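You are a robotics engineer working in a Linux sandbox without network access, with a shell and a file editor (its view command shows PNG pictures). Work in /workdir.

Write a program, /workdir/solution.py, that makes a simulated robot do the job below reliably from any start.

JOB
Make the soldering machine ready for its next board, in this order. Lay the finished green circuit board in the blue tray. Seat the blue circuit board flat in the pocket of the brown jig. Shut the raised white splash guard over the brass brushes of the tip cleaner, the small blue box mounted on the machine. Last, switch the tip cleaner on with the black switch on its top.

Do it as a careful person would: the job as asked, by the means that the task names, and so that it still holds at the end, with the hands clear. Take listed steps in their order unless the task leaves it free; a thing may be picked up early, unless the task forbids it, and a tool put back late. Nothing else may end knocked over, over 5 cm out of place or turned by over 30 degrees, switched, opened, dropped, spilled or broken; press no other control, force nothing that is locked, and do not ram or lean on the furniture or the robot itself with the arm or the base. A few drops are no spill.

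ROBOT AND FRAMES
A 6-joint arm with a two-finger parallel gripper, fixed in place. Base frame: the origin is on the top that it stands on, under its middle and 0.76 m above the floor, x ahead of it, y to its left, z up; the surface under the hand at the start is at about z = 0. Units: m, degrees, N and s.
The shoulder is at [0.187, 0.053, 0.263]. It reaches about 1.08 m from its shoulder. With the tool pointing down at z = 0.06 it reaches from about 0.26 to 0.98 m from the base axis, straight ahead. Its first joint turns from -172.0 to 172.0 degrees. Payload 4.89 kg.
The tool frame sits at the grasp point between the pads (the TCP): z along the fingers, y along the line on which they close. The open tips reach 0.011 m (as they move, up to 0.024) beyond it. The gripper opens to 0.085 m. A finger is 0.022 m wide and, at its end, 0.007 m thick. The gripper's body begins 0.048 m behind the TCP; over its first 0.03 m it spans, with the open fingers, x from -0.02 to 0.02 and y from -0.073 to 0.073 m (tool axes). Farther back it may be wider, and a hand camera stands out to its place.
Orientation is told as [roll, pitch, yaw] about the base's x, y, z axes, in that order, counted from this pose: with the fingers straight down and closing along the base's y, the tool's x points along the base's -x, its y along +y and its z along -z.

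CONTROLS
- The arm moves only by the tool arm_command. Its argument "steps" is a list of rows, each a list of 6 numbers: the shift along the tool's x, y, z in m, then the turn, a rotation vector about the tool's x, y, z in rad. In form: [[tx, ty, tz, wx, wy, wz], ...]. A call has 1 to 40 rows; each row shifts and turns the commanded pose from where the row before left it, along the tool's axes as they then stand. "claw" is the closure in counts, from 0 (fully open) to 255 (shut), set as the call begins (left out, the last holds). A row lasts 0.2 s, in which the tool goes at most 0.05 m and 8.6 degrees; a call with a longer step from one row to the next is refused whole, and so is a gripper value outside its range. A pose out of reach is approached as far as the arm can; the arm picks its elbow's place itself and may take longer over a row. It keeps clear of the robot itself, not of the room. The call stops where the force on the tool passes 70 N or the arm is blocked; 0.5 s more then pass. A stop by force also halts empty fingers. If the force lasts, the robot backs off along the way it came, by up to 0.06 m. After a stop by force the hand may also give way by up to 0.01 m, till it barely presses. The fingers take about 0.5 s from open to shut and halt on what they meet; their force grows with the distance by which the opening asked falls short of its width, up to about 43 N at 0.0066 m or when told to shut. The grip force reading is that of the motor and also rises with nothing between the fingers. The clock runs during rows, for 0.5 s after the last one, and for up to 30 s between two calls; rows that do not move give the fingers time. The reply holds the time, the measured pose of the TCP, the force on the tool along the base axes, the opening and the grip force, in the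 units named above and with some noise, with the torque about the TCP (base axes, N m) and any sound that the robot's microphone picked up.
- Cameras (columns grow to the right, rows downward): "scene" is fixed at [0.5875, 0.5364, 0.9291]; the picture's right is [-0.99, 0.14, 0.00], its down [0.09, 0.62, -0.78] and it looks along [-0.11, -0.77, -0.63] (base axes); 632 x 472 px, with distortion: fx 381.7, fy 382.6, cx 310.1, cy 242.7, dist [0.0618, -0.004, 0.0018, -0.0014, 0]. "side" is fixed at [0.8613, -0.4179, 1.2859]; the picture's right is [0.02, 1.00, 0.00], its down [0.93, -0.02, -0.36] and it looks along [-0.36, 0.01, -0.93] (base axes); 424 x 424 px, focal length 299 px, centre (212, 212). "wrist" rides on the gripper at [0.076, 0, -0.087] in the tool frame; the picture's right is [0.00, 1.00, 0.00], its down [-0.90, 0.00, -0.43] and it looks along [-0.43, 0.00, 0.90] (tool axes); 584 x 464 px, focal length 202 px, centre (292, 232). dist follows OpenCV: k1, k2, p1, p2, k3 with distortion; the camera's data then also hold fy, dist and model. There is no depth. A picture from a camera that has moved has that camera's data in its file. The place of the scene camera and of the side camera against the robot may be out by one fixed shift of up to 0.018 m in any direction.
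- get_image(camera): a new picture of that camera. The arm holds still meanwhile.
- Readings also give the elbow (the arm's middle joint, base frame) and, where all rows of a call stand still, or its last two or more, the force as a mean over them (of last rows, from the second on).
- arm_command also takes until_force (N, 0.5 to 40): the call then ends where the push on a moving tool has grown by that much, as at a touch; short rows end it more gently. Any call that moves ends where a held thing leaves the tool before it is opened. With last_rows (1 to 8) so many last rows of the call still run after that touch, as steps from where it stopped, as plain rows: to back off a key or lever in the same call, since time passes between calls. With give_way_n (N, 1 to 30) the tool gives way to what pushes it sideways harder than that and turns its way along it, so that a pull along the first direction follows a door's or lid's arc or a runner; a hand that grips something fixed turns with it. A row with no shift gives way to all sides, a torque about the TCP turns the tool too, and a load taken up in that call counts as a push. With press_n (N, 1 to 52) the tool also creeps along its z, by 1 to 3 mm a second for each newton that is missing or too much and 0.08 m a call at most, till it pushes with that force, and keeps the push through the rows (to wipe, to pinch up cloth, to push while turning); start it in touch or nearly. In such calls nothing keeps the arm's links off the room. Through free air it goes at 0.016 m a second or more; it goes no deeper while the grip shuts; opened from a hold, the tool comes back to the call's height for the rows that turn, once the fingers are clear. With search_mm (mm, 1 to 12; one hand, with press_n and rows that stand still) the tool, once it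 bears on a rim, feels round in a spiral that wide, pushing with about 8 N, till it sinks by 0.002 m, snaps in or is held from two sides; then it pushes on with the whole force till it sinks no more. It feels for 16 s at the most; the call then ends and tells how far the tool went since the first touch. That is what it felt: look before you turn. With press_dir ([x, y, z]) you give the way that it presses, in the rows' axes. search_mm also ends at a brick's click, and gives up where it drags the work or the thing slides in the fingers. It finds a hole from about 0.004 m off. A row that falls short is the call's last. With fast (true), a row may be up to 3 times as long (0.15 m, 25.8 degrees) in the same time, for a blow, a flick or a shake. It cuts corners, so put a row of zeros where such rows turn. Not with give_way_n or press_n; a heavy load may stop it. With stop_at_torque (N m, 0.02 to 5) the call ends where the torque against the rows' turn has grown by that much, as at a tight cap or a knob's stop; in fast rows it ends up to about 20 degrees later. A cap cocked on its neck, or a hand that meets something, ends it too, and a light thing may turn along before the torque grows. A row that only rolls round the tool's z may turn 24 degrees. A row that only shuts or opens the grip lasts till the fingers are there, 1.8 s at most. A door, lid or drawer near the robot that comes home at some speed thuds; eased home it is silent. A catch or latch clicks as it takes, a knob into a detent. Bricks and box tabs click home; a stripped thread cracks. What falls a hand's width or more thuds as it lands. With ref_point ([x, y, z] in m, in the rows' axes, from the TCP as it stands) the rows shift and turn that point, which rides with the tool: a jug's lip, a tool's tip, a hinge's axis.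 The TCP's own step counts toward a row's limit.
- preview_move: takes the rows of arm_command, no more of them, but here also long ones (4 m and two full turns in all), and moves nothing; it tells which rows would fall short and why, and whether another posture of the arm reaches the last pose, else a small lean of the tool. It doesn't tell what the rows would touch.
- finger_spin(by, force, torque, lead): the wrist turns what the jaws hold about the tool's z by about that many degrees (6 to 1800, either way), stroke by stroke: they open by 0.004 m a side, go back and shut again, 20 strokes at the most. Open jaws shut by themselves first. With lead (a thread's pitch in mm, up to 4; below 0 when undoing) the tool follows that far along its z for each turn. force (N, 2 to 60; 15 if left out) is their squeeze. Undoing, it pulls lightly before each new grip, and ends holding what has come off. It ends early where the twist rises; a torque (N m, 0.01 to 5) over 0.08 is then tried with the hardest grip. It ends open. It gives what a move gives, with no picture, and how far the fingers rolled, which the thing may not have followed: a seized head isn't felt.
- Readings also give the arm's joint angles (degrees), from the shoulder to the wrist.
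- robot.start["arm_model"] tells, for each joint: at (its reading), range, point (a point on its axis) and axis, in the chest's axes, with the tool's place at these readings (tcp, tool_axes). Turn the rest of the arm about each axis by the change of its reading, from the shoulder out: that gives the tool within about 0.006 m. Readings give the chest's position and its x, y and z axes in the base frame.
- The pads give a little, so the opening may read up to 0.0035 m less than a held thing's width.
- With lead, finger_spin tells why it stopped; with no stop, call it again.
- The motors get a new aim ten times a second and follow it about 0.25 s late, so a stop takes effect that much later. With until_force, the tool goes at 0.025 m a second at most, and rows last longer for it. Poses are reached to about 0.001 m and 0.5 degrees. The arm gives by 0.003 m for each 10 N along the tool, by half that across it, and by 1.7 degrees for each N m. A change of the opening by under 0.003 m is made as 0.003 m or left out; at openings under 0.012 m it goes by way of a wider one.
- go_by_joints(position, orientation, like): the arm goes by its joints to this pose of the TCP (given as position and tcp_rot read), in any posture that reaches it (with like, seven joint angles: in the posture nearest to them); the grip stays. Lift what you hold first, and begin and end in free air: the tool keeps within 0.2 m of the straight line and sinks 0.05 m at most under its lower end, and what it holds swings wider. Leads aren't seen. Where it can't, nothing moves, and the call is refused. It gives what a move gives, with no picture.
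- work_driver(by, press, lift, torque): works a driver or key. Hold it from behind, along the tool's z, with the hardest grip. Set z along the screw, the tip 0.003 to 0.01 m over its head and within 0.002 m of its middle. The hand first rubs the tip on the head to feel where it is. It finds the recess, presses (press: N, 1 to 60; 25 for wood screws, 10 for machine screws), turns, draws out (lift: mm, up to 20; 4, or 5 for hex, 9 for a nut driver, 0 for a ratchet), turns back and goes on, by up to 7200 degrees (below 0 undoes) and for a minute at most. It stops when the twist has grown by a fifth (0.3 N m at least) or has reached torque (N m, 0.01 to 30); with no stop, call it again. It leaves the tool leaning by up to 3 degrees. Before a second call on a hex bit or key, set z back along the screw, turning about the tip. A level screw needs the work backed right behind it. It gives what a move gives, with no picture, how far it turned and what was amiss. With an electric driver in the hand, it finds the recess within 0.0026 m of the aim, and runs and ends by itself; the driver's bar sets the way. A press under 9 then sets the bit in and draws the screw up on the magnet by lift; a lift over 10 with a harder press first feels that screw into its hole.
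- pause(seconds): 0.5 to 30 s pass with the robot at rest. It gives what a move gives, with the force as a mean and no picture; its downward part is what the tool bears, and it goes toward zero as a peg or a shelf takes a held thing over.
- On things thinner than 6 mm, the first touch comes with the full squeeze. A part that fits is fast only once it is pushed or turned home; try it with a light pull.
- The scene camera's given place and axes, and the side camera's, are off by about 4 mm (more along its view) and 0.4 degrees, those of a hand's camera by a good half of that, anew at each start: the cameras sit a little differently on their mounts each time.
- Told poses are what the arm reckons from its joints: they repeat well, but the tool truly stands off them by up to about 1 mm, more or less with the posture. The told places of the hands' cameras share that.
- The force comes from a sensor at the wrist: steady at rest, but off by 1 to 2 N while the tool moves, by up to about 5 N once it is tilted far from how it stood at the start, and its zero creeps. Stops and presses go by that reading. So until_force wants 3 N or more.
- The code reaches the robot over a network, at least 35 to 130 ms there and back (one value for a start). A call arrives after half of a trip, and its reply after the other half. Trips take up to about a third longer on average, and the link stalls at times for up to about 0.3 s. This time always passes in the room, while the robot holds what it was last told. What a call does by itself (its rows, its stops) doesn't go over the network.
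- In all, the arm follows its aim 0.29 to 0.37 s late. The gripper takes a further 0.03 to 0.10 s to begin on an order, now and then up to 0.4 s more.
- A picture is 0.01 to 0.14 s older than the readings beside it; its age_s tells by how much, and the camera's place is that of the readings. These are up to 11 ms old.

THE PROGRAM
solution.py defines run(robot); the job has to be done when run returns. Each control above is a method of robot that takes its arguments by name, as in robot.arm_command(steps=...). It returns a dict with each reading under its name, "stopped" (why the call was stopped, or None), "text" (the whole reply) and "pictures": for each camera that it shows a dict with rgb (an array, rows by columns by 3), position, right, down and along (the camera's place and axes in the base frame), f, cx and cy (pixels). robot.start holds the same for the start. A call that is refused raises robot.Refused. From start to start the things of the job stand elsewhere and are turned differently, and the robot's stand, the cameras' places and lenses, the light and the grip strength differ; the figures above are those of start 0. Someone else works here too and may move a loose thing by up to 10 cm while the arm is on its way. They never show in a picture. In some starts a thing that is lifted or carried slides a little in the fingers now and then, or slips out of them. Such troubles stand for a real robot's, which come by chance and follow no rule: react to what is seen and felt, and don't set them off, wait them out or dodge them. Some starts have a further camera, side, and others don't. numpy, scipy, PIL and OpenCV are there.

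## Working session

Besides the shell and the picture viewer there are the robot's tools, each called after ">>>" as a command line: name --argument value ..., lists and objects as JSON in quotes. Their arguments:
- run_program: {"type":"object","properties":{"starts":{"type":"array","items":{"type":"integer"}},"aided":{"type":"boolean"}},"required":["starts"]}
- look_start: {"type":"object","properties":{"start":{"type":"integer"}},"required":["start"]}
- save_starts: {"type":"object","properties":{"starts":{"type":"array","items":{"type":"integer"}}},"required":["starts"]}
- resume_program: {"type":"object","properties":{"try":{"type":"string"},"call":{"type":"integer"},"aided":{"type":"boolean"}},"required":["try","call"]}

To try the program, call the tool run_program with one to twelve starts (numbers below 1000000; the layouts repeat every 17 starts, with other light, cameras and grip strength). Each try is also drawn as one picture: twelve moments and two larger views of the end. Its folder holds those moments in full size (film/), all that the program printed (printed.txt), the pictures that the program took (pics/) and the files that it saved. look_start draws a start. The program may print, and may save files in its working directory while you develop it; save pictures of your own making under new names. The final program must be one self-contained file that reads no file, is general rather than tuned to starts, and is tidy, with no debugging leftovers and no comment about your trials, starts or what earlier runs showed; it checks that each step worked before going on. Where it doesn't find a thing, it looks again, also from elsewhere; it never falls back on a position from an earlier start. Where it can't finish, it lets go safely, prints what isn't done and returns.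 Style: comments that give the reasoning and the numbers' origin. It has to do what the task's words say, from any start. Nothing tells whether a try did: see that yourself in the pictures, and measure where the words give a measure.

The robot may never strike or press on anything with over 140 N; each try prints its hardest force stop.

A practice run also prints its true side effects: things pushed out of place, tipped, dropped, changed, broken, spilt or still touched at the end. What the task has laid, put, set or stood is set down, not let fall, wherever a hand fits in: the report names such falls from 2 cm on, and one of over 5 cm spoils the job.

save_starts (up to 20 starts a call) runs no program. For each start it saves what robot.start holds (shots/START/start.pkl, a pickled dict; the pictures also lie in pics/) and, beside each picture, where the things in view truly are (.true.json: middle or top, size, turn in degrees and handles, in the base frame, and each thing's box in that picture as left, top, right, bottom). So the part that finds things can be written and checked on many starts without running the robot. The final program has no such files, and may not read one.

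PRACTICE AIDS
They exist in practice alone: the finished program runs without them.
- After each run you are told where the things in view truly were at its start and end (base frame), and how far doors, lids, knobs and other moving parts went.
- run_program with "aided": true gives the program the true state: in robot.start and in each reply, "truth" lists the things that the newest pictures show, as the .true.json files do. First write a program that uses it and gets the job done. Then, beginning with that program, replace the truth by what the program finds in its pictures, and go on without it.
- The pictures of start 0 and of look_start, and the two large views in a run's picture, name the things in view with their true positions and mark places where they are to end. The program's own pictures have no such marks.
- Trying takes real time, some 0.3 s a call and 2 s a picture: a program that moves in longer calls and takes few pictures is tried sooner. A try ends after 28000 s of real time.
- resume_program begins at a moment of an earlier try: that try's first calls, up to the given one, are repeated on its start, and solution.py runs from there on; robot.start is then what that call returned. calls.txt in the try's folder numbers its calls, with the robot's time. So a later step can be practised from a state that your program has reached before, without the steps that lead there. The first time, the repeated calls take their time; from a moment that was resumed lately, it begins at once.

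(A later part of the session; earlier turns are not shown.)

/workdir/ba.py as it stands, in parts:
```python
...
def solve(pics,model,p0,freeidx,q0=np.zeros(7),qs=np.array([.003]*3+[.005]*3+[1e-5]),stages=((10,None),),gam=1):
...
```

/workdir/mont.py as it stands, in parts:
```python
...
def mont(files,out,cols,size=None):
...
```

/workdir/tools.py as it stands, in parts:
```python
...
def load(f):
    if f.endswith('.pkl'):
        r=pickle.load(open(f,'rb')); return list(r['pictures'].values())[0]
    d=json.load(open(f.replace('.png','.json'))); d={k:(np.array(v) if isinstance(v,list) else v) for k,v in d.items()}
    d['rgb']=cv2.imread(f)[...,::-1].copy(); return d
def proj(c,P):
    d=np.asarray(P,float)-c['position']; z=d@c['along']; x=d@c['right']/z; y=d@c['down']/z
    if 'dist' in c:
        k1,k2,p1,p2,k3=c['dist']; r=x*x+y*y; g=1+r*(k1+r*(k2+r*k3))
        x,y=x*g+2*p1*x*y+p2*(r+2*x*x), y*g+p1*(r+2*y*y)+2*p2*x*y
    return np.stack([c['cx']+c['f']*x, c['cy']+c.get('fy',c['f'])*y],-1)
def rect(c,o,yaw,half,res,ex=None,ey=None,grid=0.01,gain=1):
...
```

View /workdir/v/a.png

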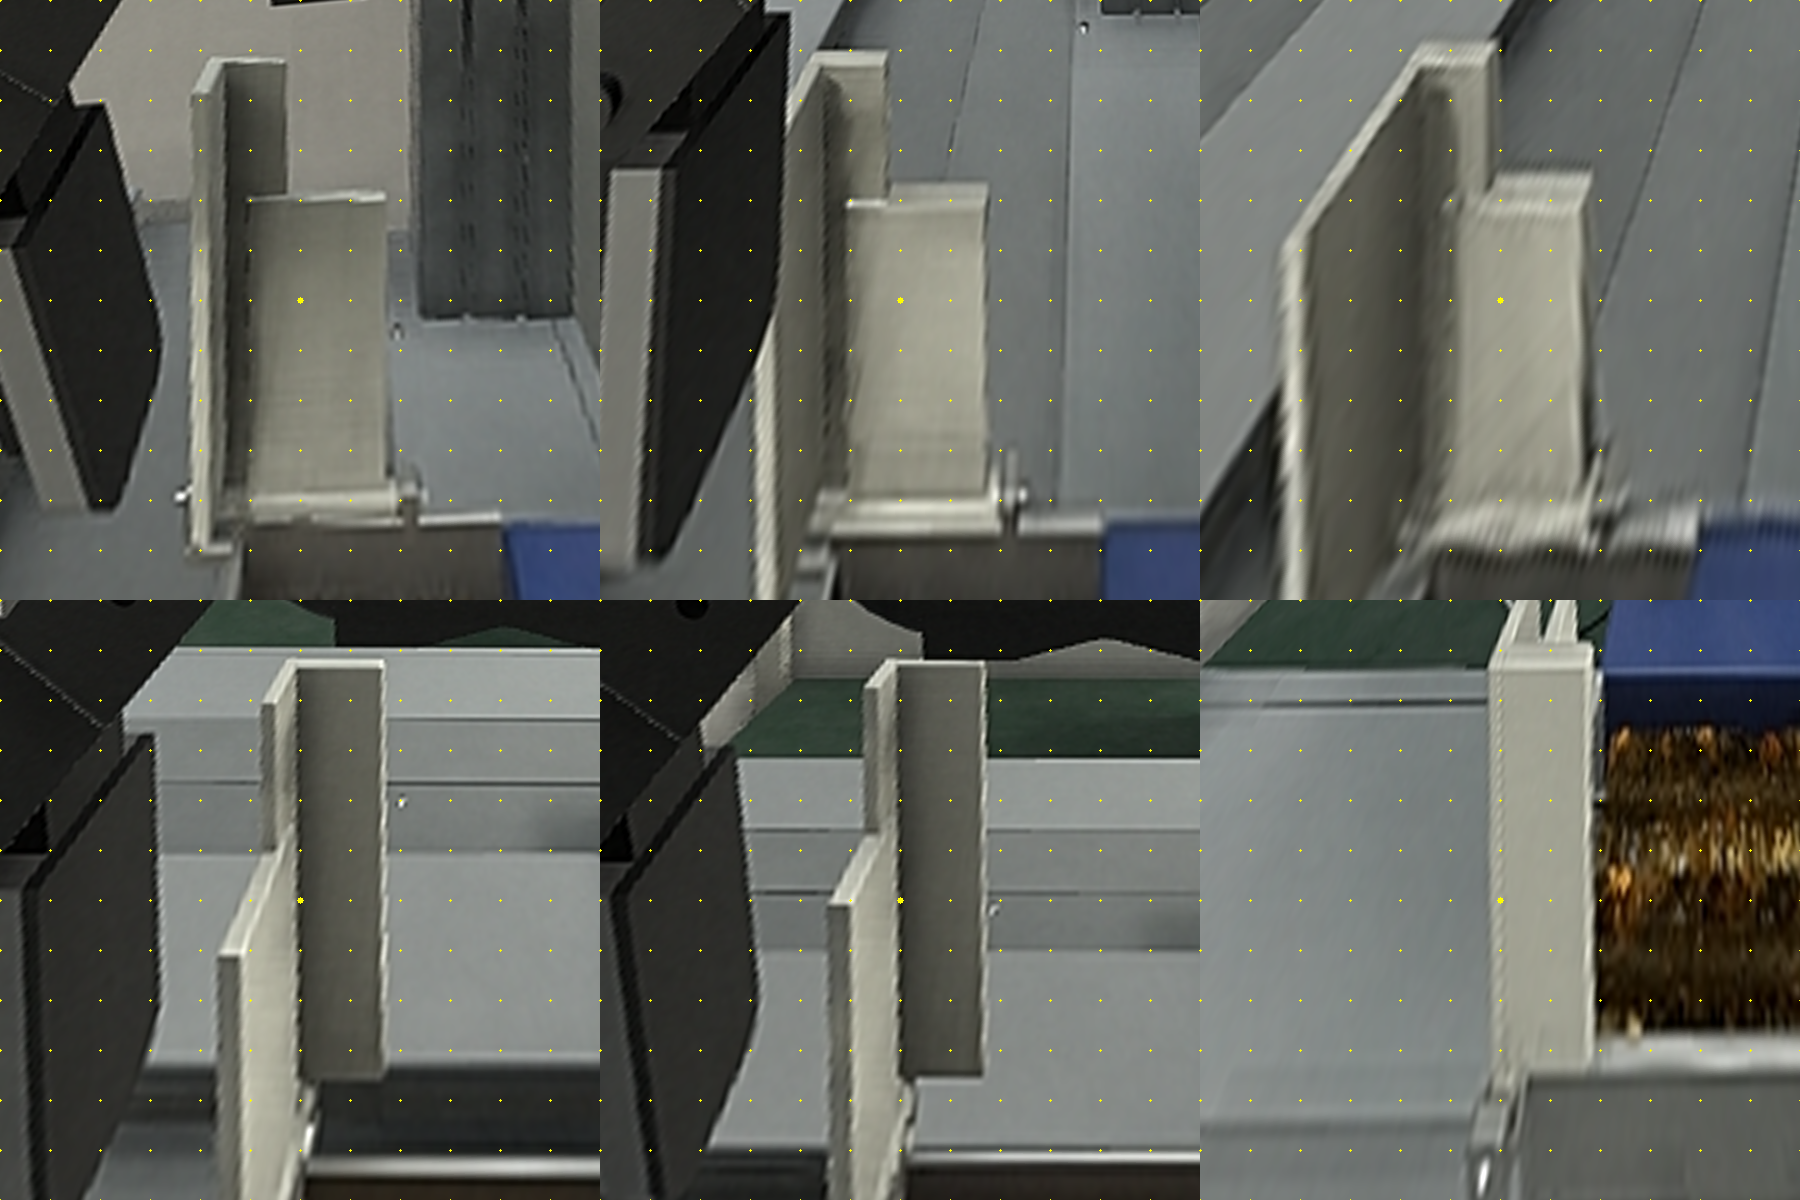

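View /workdir/v/b.png

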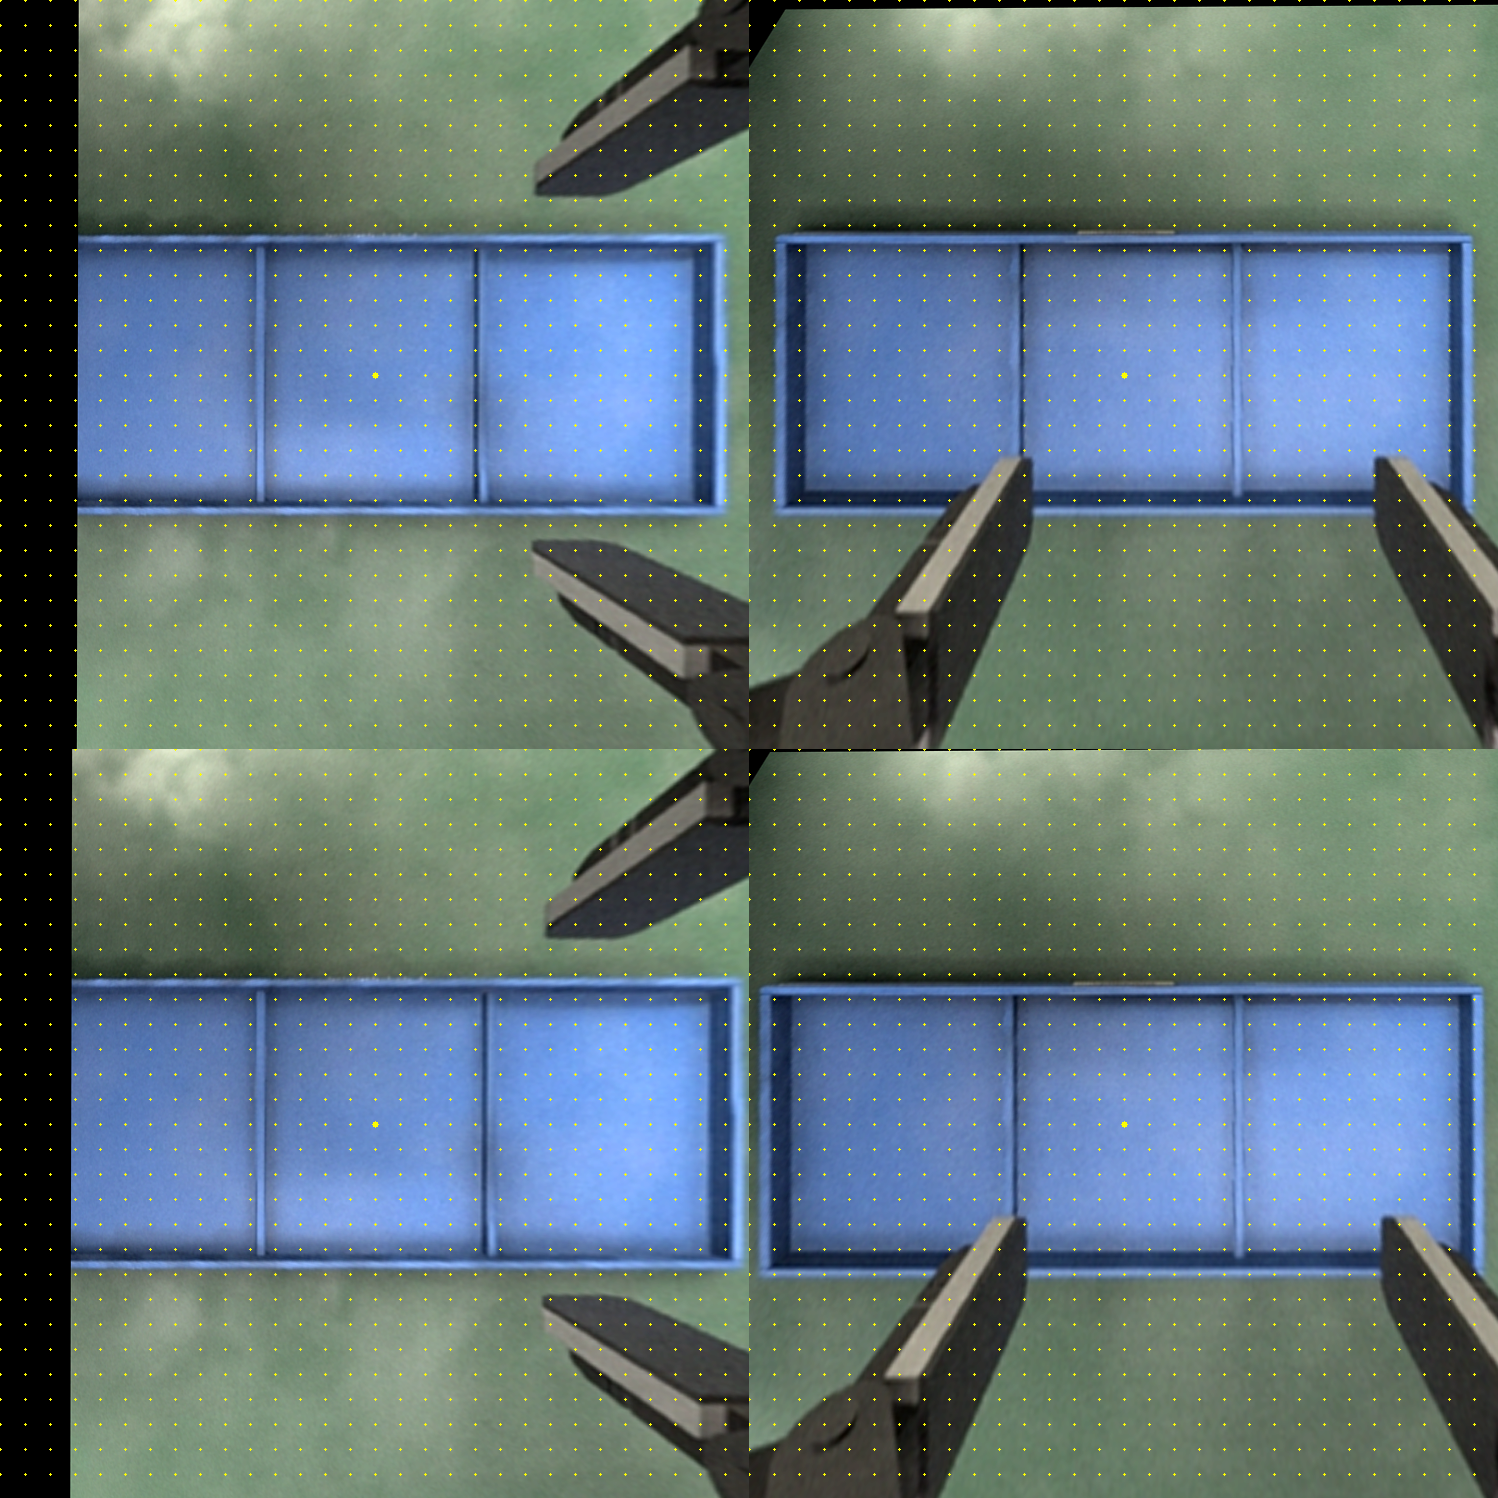

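```bash
cd /workdir; cat > m4.py <<'E'
from ba import *
def tri(obs):
    A=np.zeros((3,3)); b=np.zeros(3)
    for c,(u,v) in obs:
        x,y=(u-c['cx'])/c['f'],(v-c['cy'])/c.get('fy',c['f'])
        if 'dist' in c:
            x,y=cv2.undistortPoints(np.array([[[x,y]]],float),np.eye(3),np.array(c['dist'],float))[0,0]
        d=x*c['right']+y*c['down']+c['along']; d/=np.linalg.norm(d); P=np.eye(3)-np.outer(d,d); A+=P; b+=P@c['position']
    X=np.linalg.solve(A,b); return X.round(3),[np.round(proj(c,X)-uv,1) for c,uv in obs]
S=lambda i,c: load(f'shots/{i}/pics/000_{c}.png')
print('plate corner',tri([(S(0,'wrist'),(323,92)),(S(4,'wrist'),(377,137)),(S(7,'wrist'),(382,210)),(S(0,'scene'),(420,288))]))
print('plate corner2',tri([(S(1,'wrist'),(226,51)),(S(3,'wrist'),(251,98)),(S(1,'scene'),(144,211))]))
print('pole foot',tri([(S(7,'wrist'),(421,110)),(S(4,'wrist'),(425,5)),(S(5,'scene'),(388,190))]))
print('beam corner',tri([(S(0,'scene'),(198,15)),(S(7,'scene'),(163,10)),(S(8,'scene'),(128,8))]))
print('beam corner2',tri([(S(0,'scene'),(385,13)),(S(7,'scene'),(347,8))]))
ims=[]
for i,c,z in ((0,'side',.125),(0,'side',.18),(5,'side',.125),(5,'side',.18)):
    ims.append(rect(S(i,c),[.4,-.6,z],0,.6,.0015,grid=.1,gain=1.3))
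mont(ims,'v/a.png',2)
E
python3 m4.py
```

```text
plate corner (array([ 0.15 , -0.217,  0.099]), [array([-0.9, -2.7]), array([-0. ,  1.7]), array([ 0.7, -0.1]), array([-0.7,  0.5])])
plate corner2 (array([0.156, 0.139, 0.124]), [array([ 2.1, -1.2]), array([-0.6,  2.5]), array([-1.5,  0. ])])
pole foot (array([-0.082, -0.171,  0.118]), [array([7. , 0.6]), array([ 3.6, -4.9]), array([-4.3,  2.8])])
beam corner (array([ 0.751, -0.992,  0.703]), [array([-1. , -1.9]), array([1.4, 2.9]), array([-0.3, -1.2])])
beam corner2 (array([ 0.067, -1.112,  0.678]), [array([-0.2, -1.4]), array([0.3, 1.3])])
```

View /workdir/v/a.png

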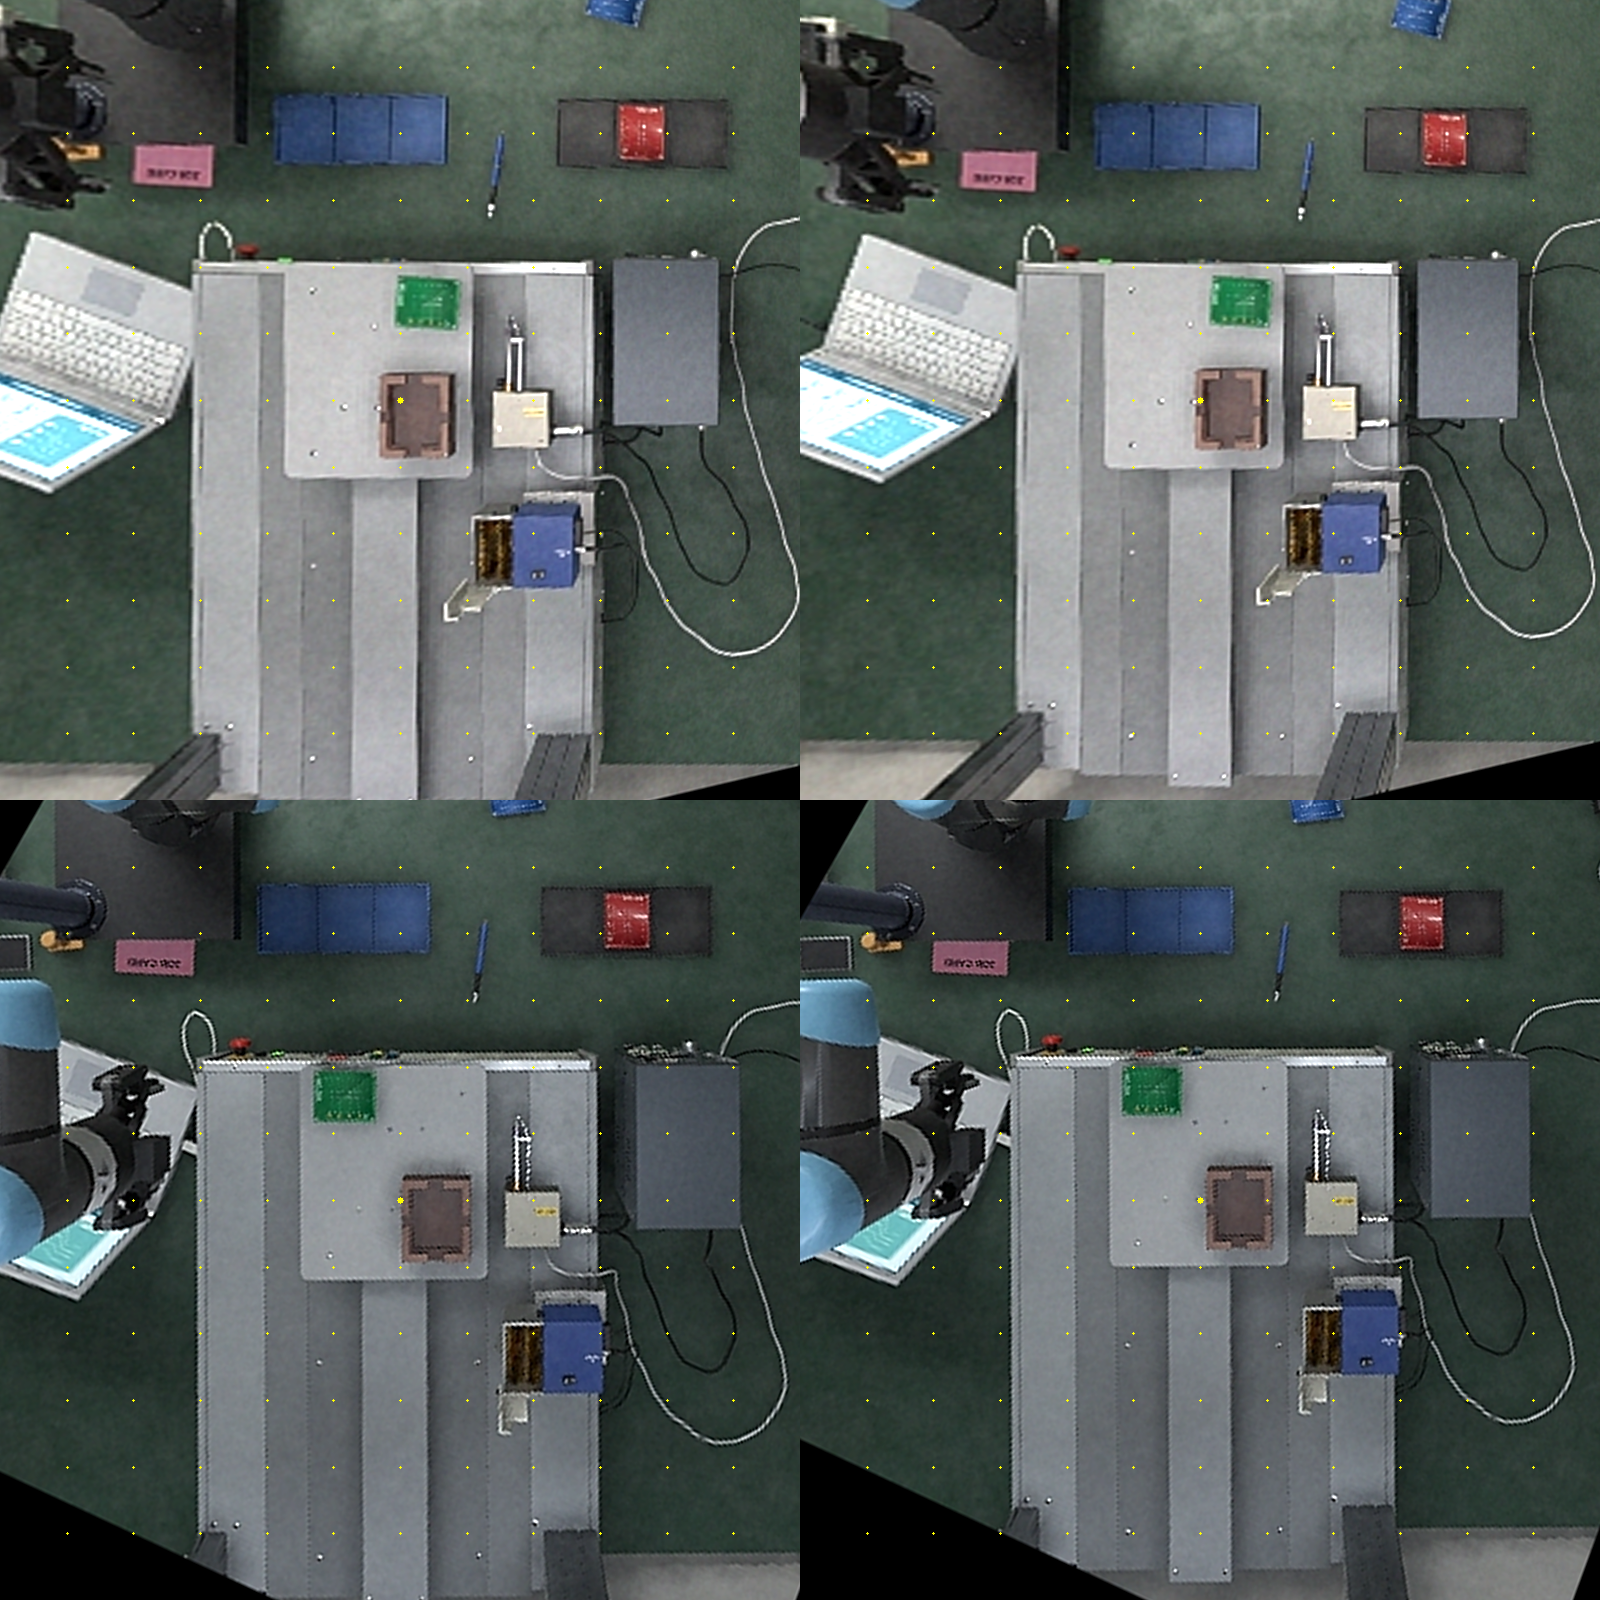

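>>> save_starts --starts '[17,18,19,20,21,22,23,24,25,26,27,28,29,30,31,32,33,34,35,36]'

```text
shots/17: start.pkl, pics/000_scene.true.json, pics/000_wrist.true.json, pics/000_side.true.json
shots/18: start.pkl, pics/000_scene.true.json, pics/000_wrist.true.json, pics/000_side.true.json
shots/19: start.pkl, pics/000_scene.true.json, pics/000_wrist.true.json, pics/000_side.true.json
shots/20: start.pkl, pics/000_scene.true.json, pics/000_wrist.true.json, pics/000_side.true.json
shots/21: start.pkl, pics/000_scene.true.json, pics/000_wrist.true.json, pics/000_side.true.json
shots/22: start.pkl, pics/000_scene.true.json, pics/000_wrist.true.json, pics/000_side.true.json
shots/23: start.pkl, pics/000_scene.true.json, pics/000_wrist.true.json, pics/000_side.true.json
shots/24: start.pkl, pics/000_scene.true.json, pics/000_wrist.true.json, pics/000_side.true.json
shots/25: start.pkl, pics/000_scene.true.json, pics/000_wrist.true.json, pics/000_side.true.json
shots/26: start.pkl, pics/000_scene.true.json, pics/000_wrist.true.json, pics/000_side.true.json
shots/27: start.pkl, pics/000_scene.true.json, pics/000_wrist.true.json, pics/000_side.true.json
shots/28: start.pkl, pics/000_scene.true.json, pics/000_wrist.true.json, pics/000_side.true.json
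shots/29: start.pkl, pics/000_scene.true.json, pics/000_wrist.true.json, pics/000_side.true.json
shots/30: start.pkl, pics/000_scene.true.json, pics/000_wrist.true.json, pics/000_side.true.json
shots/31: start.pkl, pics/000_scene.true.json, pics/000_wrist.true.json, pics/000_side.true.json
shots/32: start.pkl, pics/000_scene.true.json, pics/000_wrist.true.json, pics/000_side.true.json
shots/33: start.pkl, pics/000_scene.true.json, pics/000_wrist.true.json, pics/000_side.true.json
shots/34: start.pkl, pics/000_scene.true.json, pics/000_wrist.true.json, pics/000_side.true.json
shots/35: start.pkl, pics/000_scene.true.json, pics/000_wrist.true.json, pics/000_side.true.json
shots/36: start.pkl, pics/000_scene.true.json, pics/000_wrist.true.json, pics/000_side.true.json
```

>>> save_starts --starts '[37,38,39,40,41,42,43,44,45,46,47,48,49,50,51,52,53,54,55,56]'

```text
shots/37: start.pkl, pics/000_scene.true.json, pics/000_wrist.true.json, pics/000_side.true.json
shots/38: start.pkl, pics/000_scene.true.json, pics/000_wrist.true.json, pics/000_side.true.json
shots/39: start.pkl, pics/000_scene.true.json, pics/000_wrist.true.json, pics/000_side.true.json
shots/40: start.pkl, pics/000_scene.true.json, pics/000_wrist.true.json, pics/000_side.true.json
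shots/41: start.pkl, pics/000_scene.true.json, pics/000_wrist.true.json, pics/000_side.true.json
shots/42: start.pkl, pics/000_scene.true.json, pics/000_wrist.true.json, pics/000_side.true.json
shots/43: start.pkl, pics/000_scene.true.json, pics/000_wrist.true.json, pics/000_side.true.json
shots/44: start.pkl, pics/000_scene.true.json, pics/000_wrist.true.json, pics/000_side.true.json
shots/45: start.pkl, pics/000_scene.true.json, pics/000_wrist.true.json, pics/000_side.true.json
shots/46: start.pkl, pics/000_scene.true.json, pics/000_wrist.true.json, pics/000_side.true.json
shots/47: start.pkl, pics/000_scene.true.json, pics/000_wrist.true.json, pics/000_side.true.json
shots/48: start.pkl, pics/000_scene.true.json, pics/000_wrist.true.json, pics/000_side.true.json
shots/49: start.pkl, pics/000_scene.true.json, pics/000_wrist.true.json, pics/000_side.true.json
shots/50: start.pkl, pics/000_scene.true.json, pics/000_wrist.true.json, pics/000_side.true.json
shots/51: start.pkl, pics/000_scene.true.json, pics/000_wrist.true.json, pics/000_side.true.json
shots/52: start.pkl, pics/000_scene.true.json, pics/000_wrist.true.json, pics/000_side.true.json
shots/53: start.pkl, pics/000_scene.true.json, pics/000_wrist.true.json, pics/000_side.true.json
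shots/54: start.pkl, pics/000_scene.true.json, pics/000_wrist.true.json, pics/000_side.true.json
shots/55: start.pkl, pics/000_scene.true.json, pics/000_wrist.true.json, pics/000_side.true.json
shots/56: start.pkl, pics/000_scene.true.json, pics/000_wrist.true.json, pics/000_side.true.json
```

```bash
cd /workdir; ls; cat tools.py; cat ba.py; cat dev/base.py; cat mont.py
```

```text
ba.py
cl12.npy
dev
m2.py
m3.py
m4.py
mont.py
pics
q0.npy
q12.npy
runs
shots
solution.py
start0
summ.py
tools.py
v
import numpy as np, cv2, pickle, json
from mont import mont
def load(f):
    if f.endswith('.pkl'):
        r=pickle.load(open(f,'rb')); return list(r['pictures'].values())[0]
    d=json.load(open(f.replace('.png','.json'))); d={k:(np.array(v) if isinstance(v,list) else v) for k,v in d.items()}
    d['rgb']=cv2.imread(f)[...,::-1].copy(); return d
def proj(c,P):
    d=np.asarray(P,float)-c['position']; z=d@c['along']; x=d@c['right']/z; y=d@c['down']/z
    if 'dist' in c:
        k1,k2,p1,p2,k3=c['dist']; r=x*x+y*y; g=1+r*(k1+r*(k2+r*k3))
        x,y=x*g+2*p1*x*y+p2*(r+2*x*x), y*g+p1*(r+2*y*y)+2*p2*x*y
    return np.stack([c['cx']+c['f']*x, c['cy']+c.get('fy',c['f'])*y],-1)
def rect(c,o,yaw,half,res,ex=None,ey=None,grid=0.01,gain=1):
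    n=int(2*half/res); a=(np.arange(n)+.5)*res-half
    if ex is None:
        ex=np.array([np.cos(np.radians(yaw)),np.sin(np.radians(yaw)),0]); ey=np.array([-ex[1],ex[0],0])
    P=np.array(o)+a[None,:,None]*ex-a[:,None,None]*ey
    uv=proj(c,P).astype(np.float32)-.5
    im=cv2.remap(c['rgb'][...,::-1],uv[...,0],uv[...,1],cv2.INTER_CUBIC)
    im=np.clip(im.astype(float)*gain,0,255).astype(np.uint8)
    if grid:
        for g in np.arange(-np.floor(half/grid),np.floor(half/grid)+1)*grid:
            k=int(round((g+half)/res))
            for h in np.arange(-np.floor(half/grid),np.floor(half/grid)+1)*grid:
                m=int(round((h+half)/res)); cv2.circle(im,(k,m),1 if (g or h) else 3,(0,255,255),-1)
    return im
from tools import *
from scipy.spatial.transform import Rotation as Rot
from scipy.optimize import least_squares
from scipy.ndimage import map_coordinates
def corr(c,q):
    C=np.array([c['right'],c['down'],c['along']]).T
    C=Rot.from_matrix(C).as_matrix()
    d=dict(c); d['position']=c['position']+C@q[:3]; C2=C@Rot.from_rotvec(q[3:6]).as_matrix()
    d['right'],d['down'],d['along']=C2.T
    if len(q)>6: d['f']=c['f']*(1+q[6])
    return d
def samp(im,uv):
    uv=(uv-.5).astype(np.float32)
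    return np.stack([map_coordinates(im[...,k],[uv[...,1],uv[...,0]],order=1,mode='nearest') for k in range(im.shape[2])],-1)
def free(uv):
    u,v=uv[...,0],uv[...,1]
    return (u>4)&(u<580)&(v>4)&((v<258)|((abs(u-292)<62)&(v<360)))
def measure(c,segs,reach,w=None,gam=1):
    im=cv2.GaussianBlur((c['rgb'].astype(np.float32)/255)**gam,(0,0),.7)
    out=[]
    for i,(A,B) in enumerate(segs):
        a,b=proj(c,A),proj(c,B); L=np.linalg.norm(b-a)
        if L<6: continue
        s=np.linspace(2.5/L,1-2.5/L,max(2,int(L/3)))
        uv=proj(c,A+s[:,None]*(B-A)); t=(b-a)/L; n=np.array([t[1],-t[0]])
        ok=free(uv); s,uv=s[ok],uv[ok]
        if not len(s): continue
        d=np.arange(-reach-.5,reach+.51,.25)
        pr=sum(samp(im,uv[:,None]+d[None,:,None]*n+k*t) for k in (-1,0,1))/3
        g=pr[:,4:]-pr[:,:-4]; dd=d[2:-2]
        g=np.linalg.norm(g,axis=2) if w is None else g@w
        k=g.argmax(1)
        for m in range(len(s)):
            if 0<k[m]<len(dd)-1 and g[m,k[m]]>0.008:
                y=np.maximum(g[m]-0.6*g[m,k[m]],0)*(abs(dd-dd[k[m]])<1.6); e=(y@dd)/y.sum()
                out.append((i,s[m],*(uv[m]+e*n),*n))
    return np.array(out)
def solve(pics,model,p0,freeidx,q0=np.zeros(7),qs=np.array([.003]*3+[.005]*3+[1e-5]),stages=((10,None),),gam=1):
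    p=np.array(p0,float); q=q0.copy()
    for reach,w in stages:
        M=[measure(corr(c,q),model(p),reach,w,gam) for c in pics]
        def res(x):
            pp=p.copy(); pp[freeidx]=x[7:]; S=np.array(model(pp)); r=[]
            for c,m in zip(pics,M):
                if not len(m): continue
                i=m[:,0].astype(int); P=S[i,0]+m[:,1:2]*(S[i,1]-S[i,0])
                r.append(((proj(corr(c,x[:7]),P)-m[:,2:4])*m[:,4:6]).sum(1))
            return np.concatenate(r+[.3*(x[:7]-q0)/qs])
        o=least_squares(res,np.r_[q,p[freeidx]],loss='cauchy',f_scale=max(.3,reach/6),x_scale=1e-3)
        q=o.x[:7]; p[freeidx]=o.x[7:]
    r=o.fun[:-7]; print('n',len(r),'mad px',np.median(abs(r)).round(3))
    return p,q,M
def draw(c,segs,s=3,box=None):
    im=cv2.resize(c['rgb'][...,::-1],None,fx=s,fy=s,interpolation=cv2.INTER_CUBIC)
    allp=[]
    for A,B in segs:
        a,b=proj(c,A)*s-.5,proj(c,B)*s-.5; allp+=[a,b]
        cv2.line(im,tuple((a*16).astype(int)),tuple((b*16).astype(int)),(0,255,0),1,cv2.LINE_AA,4)
    allp=np.array(allp); lo=np.maximum(allp.min(0)-30,0).astype(int); hi=(allp.max(0)+30).astype(int)
    return im[lo[1]:hi[1],lo[0]:hi[0]]
def poly(P): return [(P[i],P[(i+1)%len(P)]) for i in range(len(P))]
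def place(p,segs):
    R=Rot.from_euler('z',p[3]).as_matrix(); return [(p[:3]+R@np.array(a),p[:3]+R@np.array(b)) for a,b in segs]
def jig(p):
    a,b,c,d,n1,n2=p[4:10]; S=[]
    for sx in (1,-1):
        for sy in (1,-1):
            P=[(a,b),(n1,b),(n1,d),(c,d),(c,n2),(a,n2)]
            P=[(x*sx,y*sy,0) for x,y in P]
            S+=poly(P if sx*sy>0 else P[::-1])
    return place(p,S)
RED=np.array([1,-1.,0])
if __name__=='__main__':
  np.set_printoptions(precision=5,suppress=True,linewidth=150)
  for gam in (1,2.2):
    pics=[load(f'runs/003_start12/j{k}.pkl') for k in range(11)]
    p,q,M=solve(pics,jig,[.67,.125,.21,np.radians(-45),.047,.0565,.037,.045,.011,.007],list(range(10)),stages=((8,RED),(4,RED),(2,RED),(1.5,None),(1.5,None)),gam=gam,qs=np.array([.003]*3+[.005]*3+[1e-2]))
    print(p,np.degrees(p[3]),q*1000)
    if gam==1: mont([draw(corr(c,q),jig(p),2) for c in pics[:6]],"v/a.png",3); np.save('q12.npy',q)
    pics=[load(f'runs/002_start0/a{k}.pkl') for k in (0,1,2,3,4,6,9)]
    p,q,M=solve(pics,jig,[.465,-.612,.21,0,.047,.0565,.037,.045,.011,.007],list(range(10)),stages=((8,RED),(4,RED),(2,RED),(1.5,None),(1.5,None)),gam=gam)
    print(p,np.degrees(p[3]),q*1000)
    if gam==1: np.save('q0.npy',q)
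import numpy as np, cv2, pickle, time
from scipy.spatial.transform import Rotation as Rot
DOWN=np.diag([-1.,1.,-1.])
def rotz(d): return Rot.from_euler('z',d,degrees=True).as_matrix()
def R_of(rpy): return Rot.from_euler('xyz',rpy,degrees=True).as_matrix()@DOWN
def rpy_of(R): return Rot.from_matrix(R@DOWN.T).as_euler('xyz',degrees=True)
class X:
    def __init__(s,robot):
        s.r=robot; s.last=robot.start; s.n=0; s.log=[]
    @property
    def p(s): return np.array(s.last['position'])
    @property
    def R(s): return R_of(s.last['tcp_rot'])
    def rows(s,p,R,step=0.045,ang=8):
        p0,R0=s.p,s.R
        w=Rot.from_matrix(R0.T@R).as_rotvec()
        n=int(max(1,np.ceil(np.linalg.norm(p-p0)/step),np.ceil(np.degrees(np.linalg.norm(w))/ang)))
        out=[]
        for i in range(n):
            Ri=R0@Rot.from_rotvec(w*i/n).as_matrix()
            out.append([*map(float,Ri.T@(p-p0)/n),*map(float,w/n)])
        return out
    def go(s,p,R=None,step=0.045,ang=8,**k):
        p=np.array(p,float); R=s.R if R is None else R
        rows=s.rows(p,R,step,ang)
        while rows:
            t=time.time()
            s.last=s.r.arm_command(steps=rows[:40],**k); rows=rows[40:]
            if s.last['stopped']: break
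        print('go',np.round(p,4),np.round(rpy_of(R),1),'->',s.last['position'],s.last['tcp_rot'],s.last['stopped'],'F',s.last['ft_force'],'w',s.last['grip_width'],s.last['grasp_force'],s.last['joint angles'],'t',s.last['t'],list(s.last.get('pictures',{})))
        return s.last
    def grip(s,c,n=3):
        s.last=s.r.arm_command(steps=[[0]*6]*n,claw=c); print('grip',c,s.last['text'].replace('\n',' | ')); return s.last
    def pic(s,name,cam='wrist'):
        r=s.r.get_image(camera=cam)
        pickle.dump(r,open(f'{name}.pkl','wb'))
        return r
def things(T):
    tg={}
    for t in T:
        n=t['name']
        if n=='circuit board': n='green' if t['centre'][2]>.1 else ('blue' if 'blue' not in tg else 'other')
        tg.setdefault(n,t)
    return tg
def look(cam,target,yaw):
    """tool pose whose camera stands at cam and looks at target; yaw = tool yaw when looking down"""
    cam=np.array(cam,float); a=np.array(target,float)-cam; a/=np.linalg.norm(a)
    r=rotz(yaw)@[0,1,0]; r-=a*(r@a); r/=np.linalg.norm(r); d=np.cross(a,r)
    Ct=np.array([[0,1,0],[-.9032,0,-.4292],[-.4292,0,.9032]]).T
    R=np.array([r,d,a]).T@Ct.T
    R=Rot.from_matrix(R).as_matrix()
    return cam-R@[.076,0,-.087],R
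import sys, cv2, numpy as np
def mont(files,out,cols,size=None):
    ims=[cv2.imread(f) if isinstance(f,str) else f for f in files]
    h=max(i.shape[0] for i in ims); w=max(i.shape[1] for i in ims)
    rows=(len(ims)+cols-1)//cols
    M=np.zeros((rows*h,cols*w,3),np.uint8)
    for k,i in enumerate(ims):
        M[k//cols*h:k//cols*h+i.shape[0],k%cols*w:k%cols*w+i.shape[1]]=i
    if size: M=cv2.resize(M,None,fx=size,fy=size,interpolation=cv2.INTER_CUBIC if size>1 else cv2.INTER_AREA)
    cv2.imwrite(out,M)
if __name__=='__main__':
    mont(sys.argv[3:],sys.argv[1],int(sys.argv[2]))
```

```bash
cd /workdir; cat summ.py; cat shots/0/pics/000_scene.true.json; cat shots/0/pics/000_scene.json; cat shots/0/pics/000_wrist.json; python -c "
import pickle
s=pickle.load(open('shots/0/start.pkl','rb'))
print(s.keys()); print(s['arm_model'])"
```

```text
import pickle, json, glob, sys
import numpy as np
for i in sorted(int(x.split('/')[1]) for x in glob.glob('shots/*')):
    s=pickle.load(open(f'shots/{i}/start.pkl','rb'))
    print('==',i, s['position'], s['tcp_rot'], s['joint angles'], s['chest position'], list(s['pictures']))
    seen={}
    for f in sorted(glob.glob(f'shots/{i}/pics/*.true.json')):
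        for t in json.load(open(f))['things']:
            t.pop('box',None)
            seen[json.dumps(t)]=1
    for k in seen: 
        t=json.loads(k)
        print('   ',t['name'], {a:b for a,b in t.items() if a not in('name','moves','tilt')})
    for c,p in s['pictures'].items(): print('      ',c,p['position'],p['along'],p['f'],p['rgb'].shape)
{"time_s": 0.0, "things": [{"name": "circuit board", "centre": [0.475, -0.456, 0.186], "size": [0.072, 0.088, 0.012], "yaw": -94.0, "tilt": 0, "foot_top_z": [0.18, 0.192], "box": [288, 219, 317, 235]}, {"name": "blue board tray", "top": [0.3, -0.178, 0.003], "size": [0.272, 0.106], "yaw": -180.0}, {"name": "circuit board", "centre": [0.719, 0.035, 0.006], "size": [0.072, 0.088, 0.012], "yaw": 75.0, "tilt": 0, "foot_top_z": [0.0, 0.012], "box": [205, 398, 249, 432]}, {"name": "jig pocket", "top": [0.465, -0.612, 0.2], "size": [0.074, 0.09], "yaw": -180.0}, {"name": "splash guard", "centre": [0.564, -0.829, 0.295], "handles": [[0.56, -0.833, 0.342]], "moves": "turns", "axis": [1.0, 0.0, 0.0], "pivot": [0.57, -0.832, 0.256], "now": 90.0, "shut_open": [0.0, 105.0], "box": [259, 135, 270, 158]}, {"name": "tip cleaner switch", "centre": [0.645, -0.812, 0.254], "handles": [[0.646, -0.812, 0.257]], "moves": "turns", "axis": [0.0, -1.0, 0.0], "pivot": [0.645, -0.812, 0.252], "now": -12.0, "shut_open": [-12.0, 12.0]}]}{"position": [0.5875, 0.5364, 0.9291], "right": [-0.9902, 0.1399, 0.0], "down": [0.0881, 0.6235, -0.7769], "along": [-0.1087, -0.7692, -0.6297], "f": 381.7, "cx": 310.1, "cy": 242.7, "fy": 382.6, "dist": [0.0618, -0.004, 0.0018, -0.0014, 0], "model": "radial", "age_s": 0.086}{"position": [0.2517, -0.2888, 0.6808], "right": [-0.0015, 1.0, -0.0001], "down": [0.9032, 0.0014, 0.4292], "along": [0.4292, 0.0006, -0.9032], "f":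 201.7, "cx": 292.0, "cy": 232.0, "age_s": 0.079}dict_keys(['stopped', 'text', 't', 'position', 'tcp_rot', 'ft_force', 'wrist_torque', 'grip_width', 'grasp_force', 'joint angles', 'elbow', 'chest position', 'chest axes', 'pictures', 'arm_model'])
{'at': [-67.33, -12.06, 0.0, 78.46, 66.41, 90.04, -67.39], 'range': [[-170.0, 170.0], [-95.0, 112.0], [0.0, 0.0], [2.0, 164.0], [-66.0, 273.0], [-170.0, 170.0], [-175.0, 175.0]], 'point': [[0.06, 0.0, 0.0], [0.1873, 0.0532, 0.0], [0.1873, 0.0532, 0.0], [0.0322, 0.0847, 0.4157], [0.1707, -0.2468, 0.5726], [0.2879, -0.1979, 0.5726], [0.3263, -0.2902, 0.4726]], 'axis': [[0.0, 0.0, 1.0], [0.9227, 0.3854, 0.0], [0.0, 0.0, 0.0], [0.9227, 0.3854, 0.0], [-0.9227, -0.3854, 0.0], [-0.3854, 0.9227, -0.0003], [-0.0005, -0.0005, -1.0]], 'slides': [False, False, False, False, False, False, False], 'tcp': [0.3263, -0.2902, 0.3306], 'tool_axes': [[-1.0, -0.0011, 0.0005], [-0.0011, 1.0, -0.0005], [-0.0005, -0.0005, -1.0]]}
```

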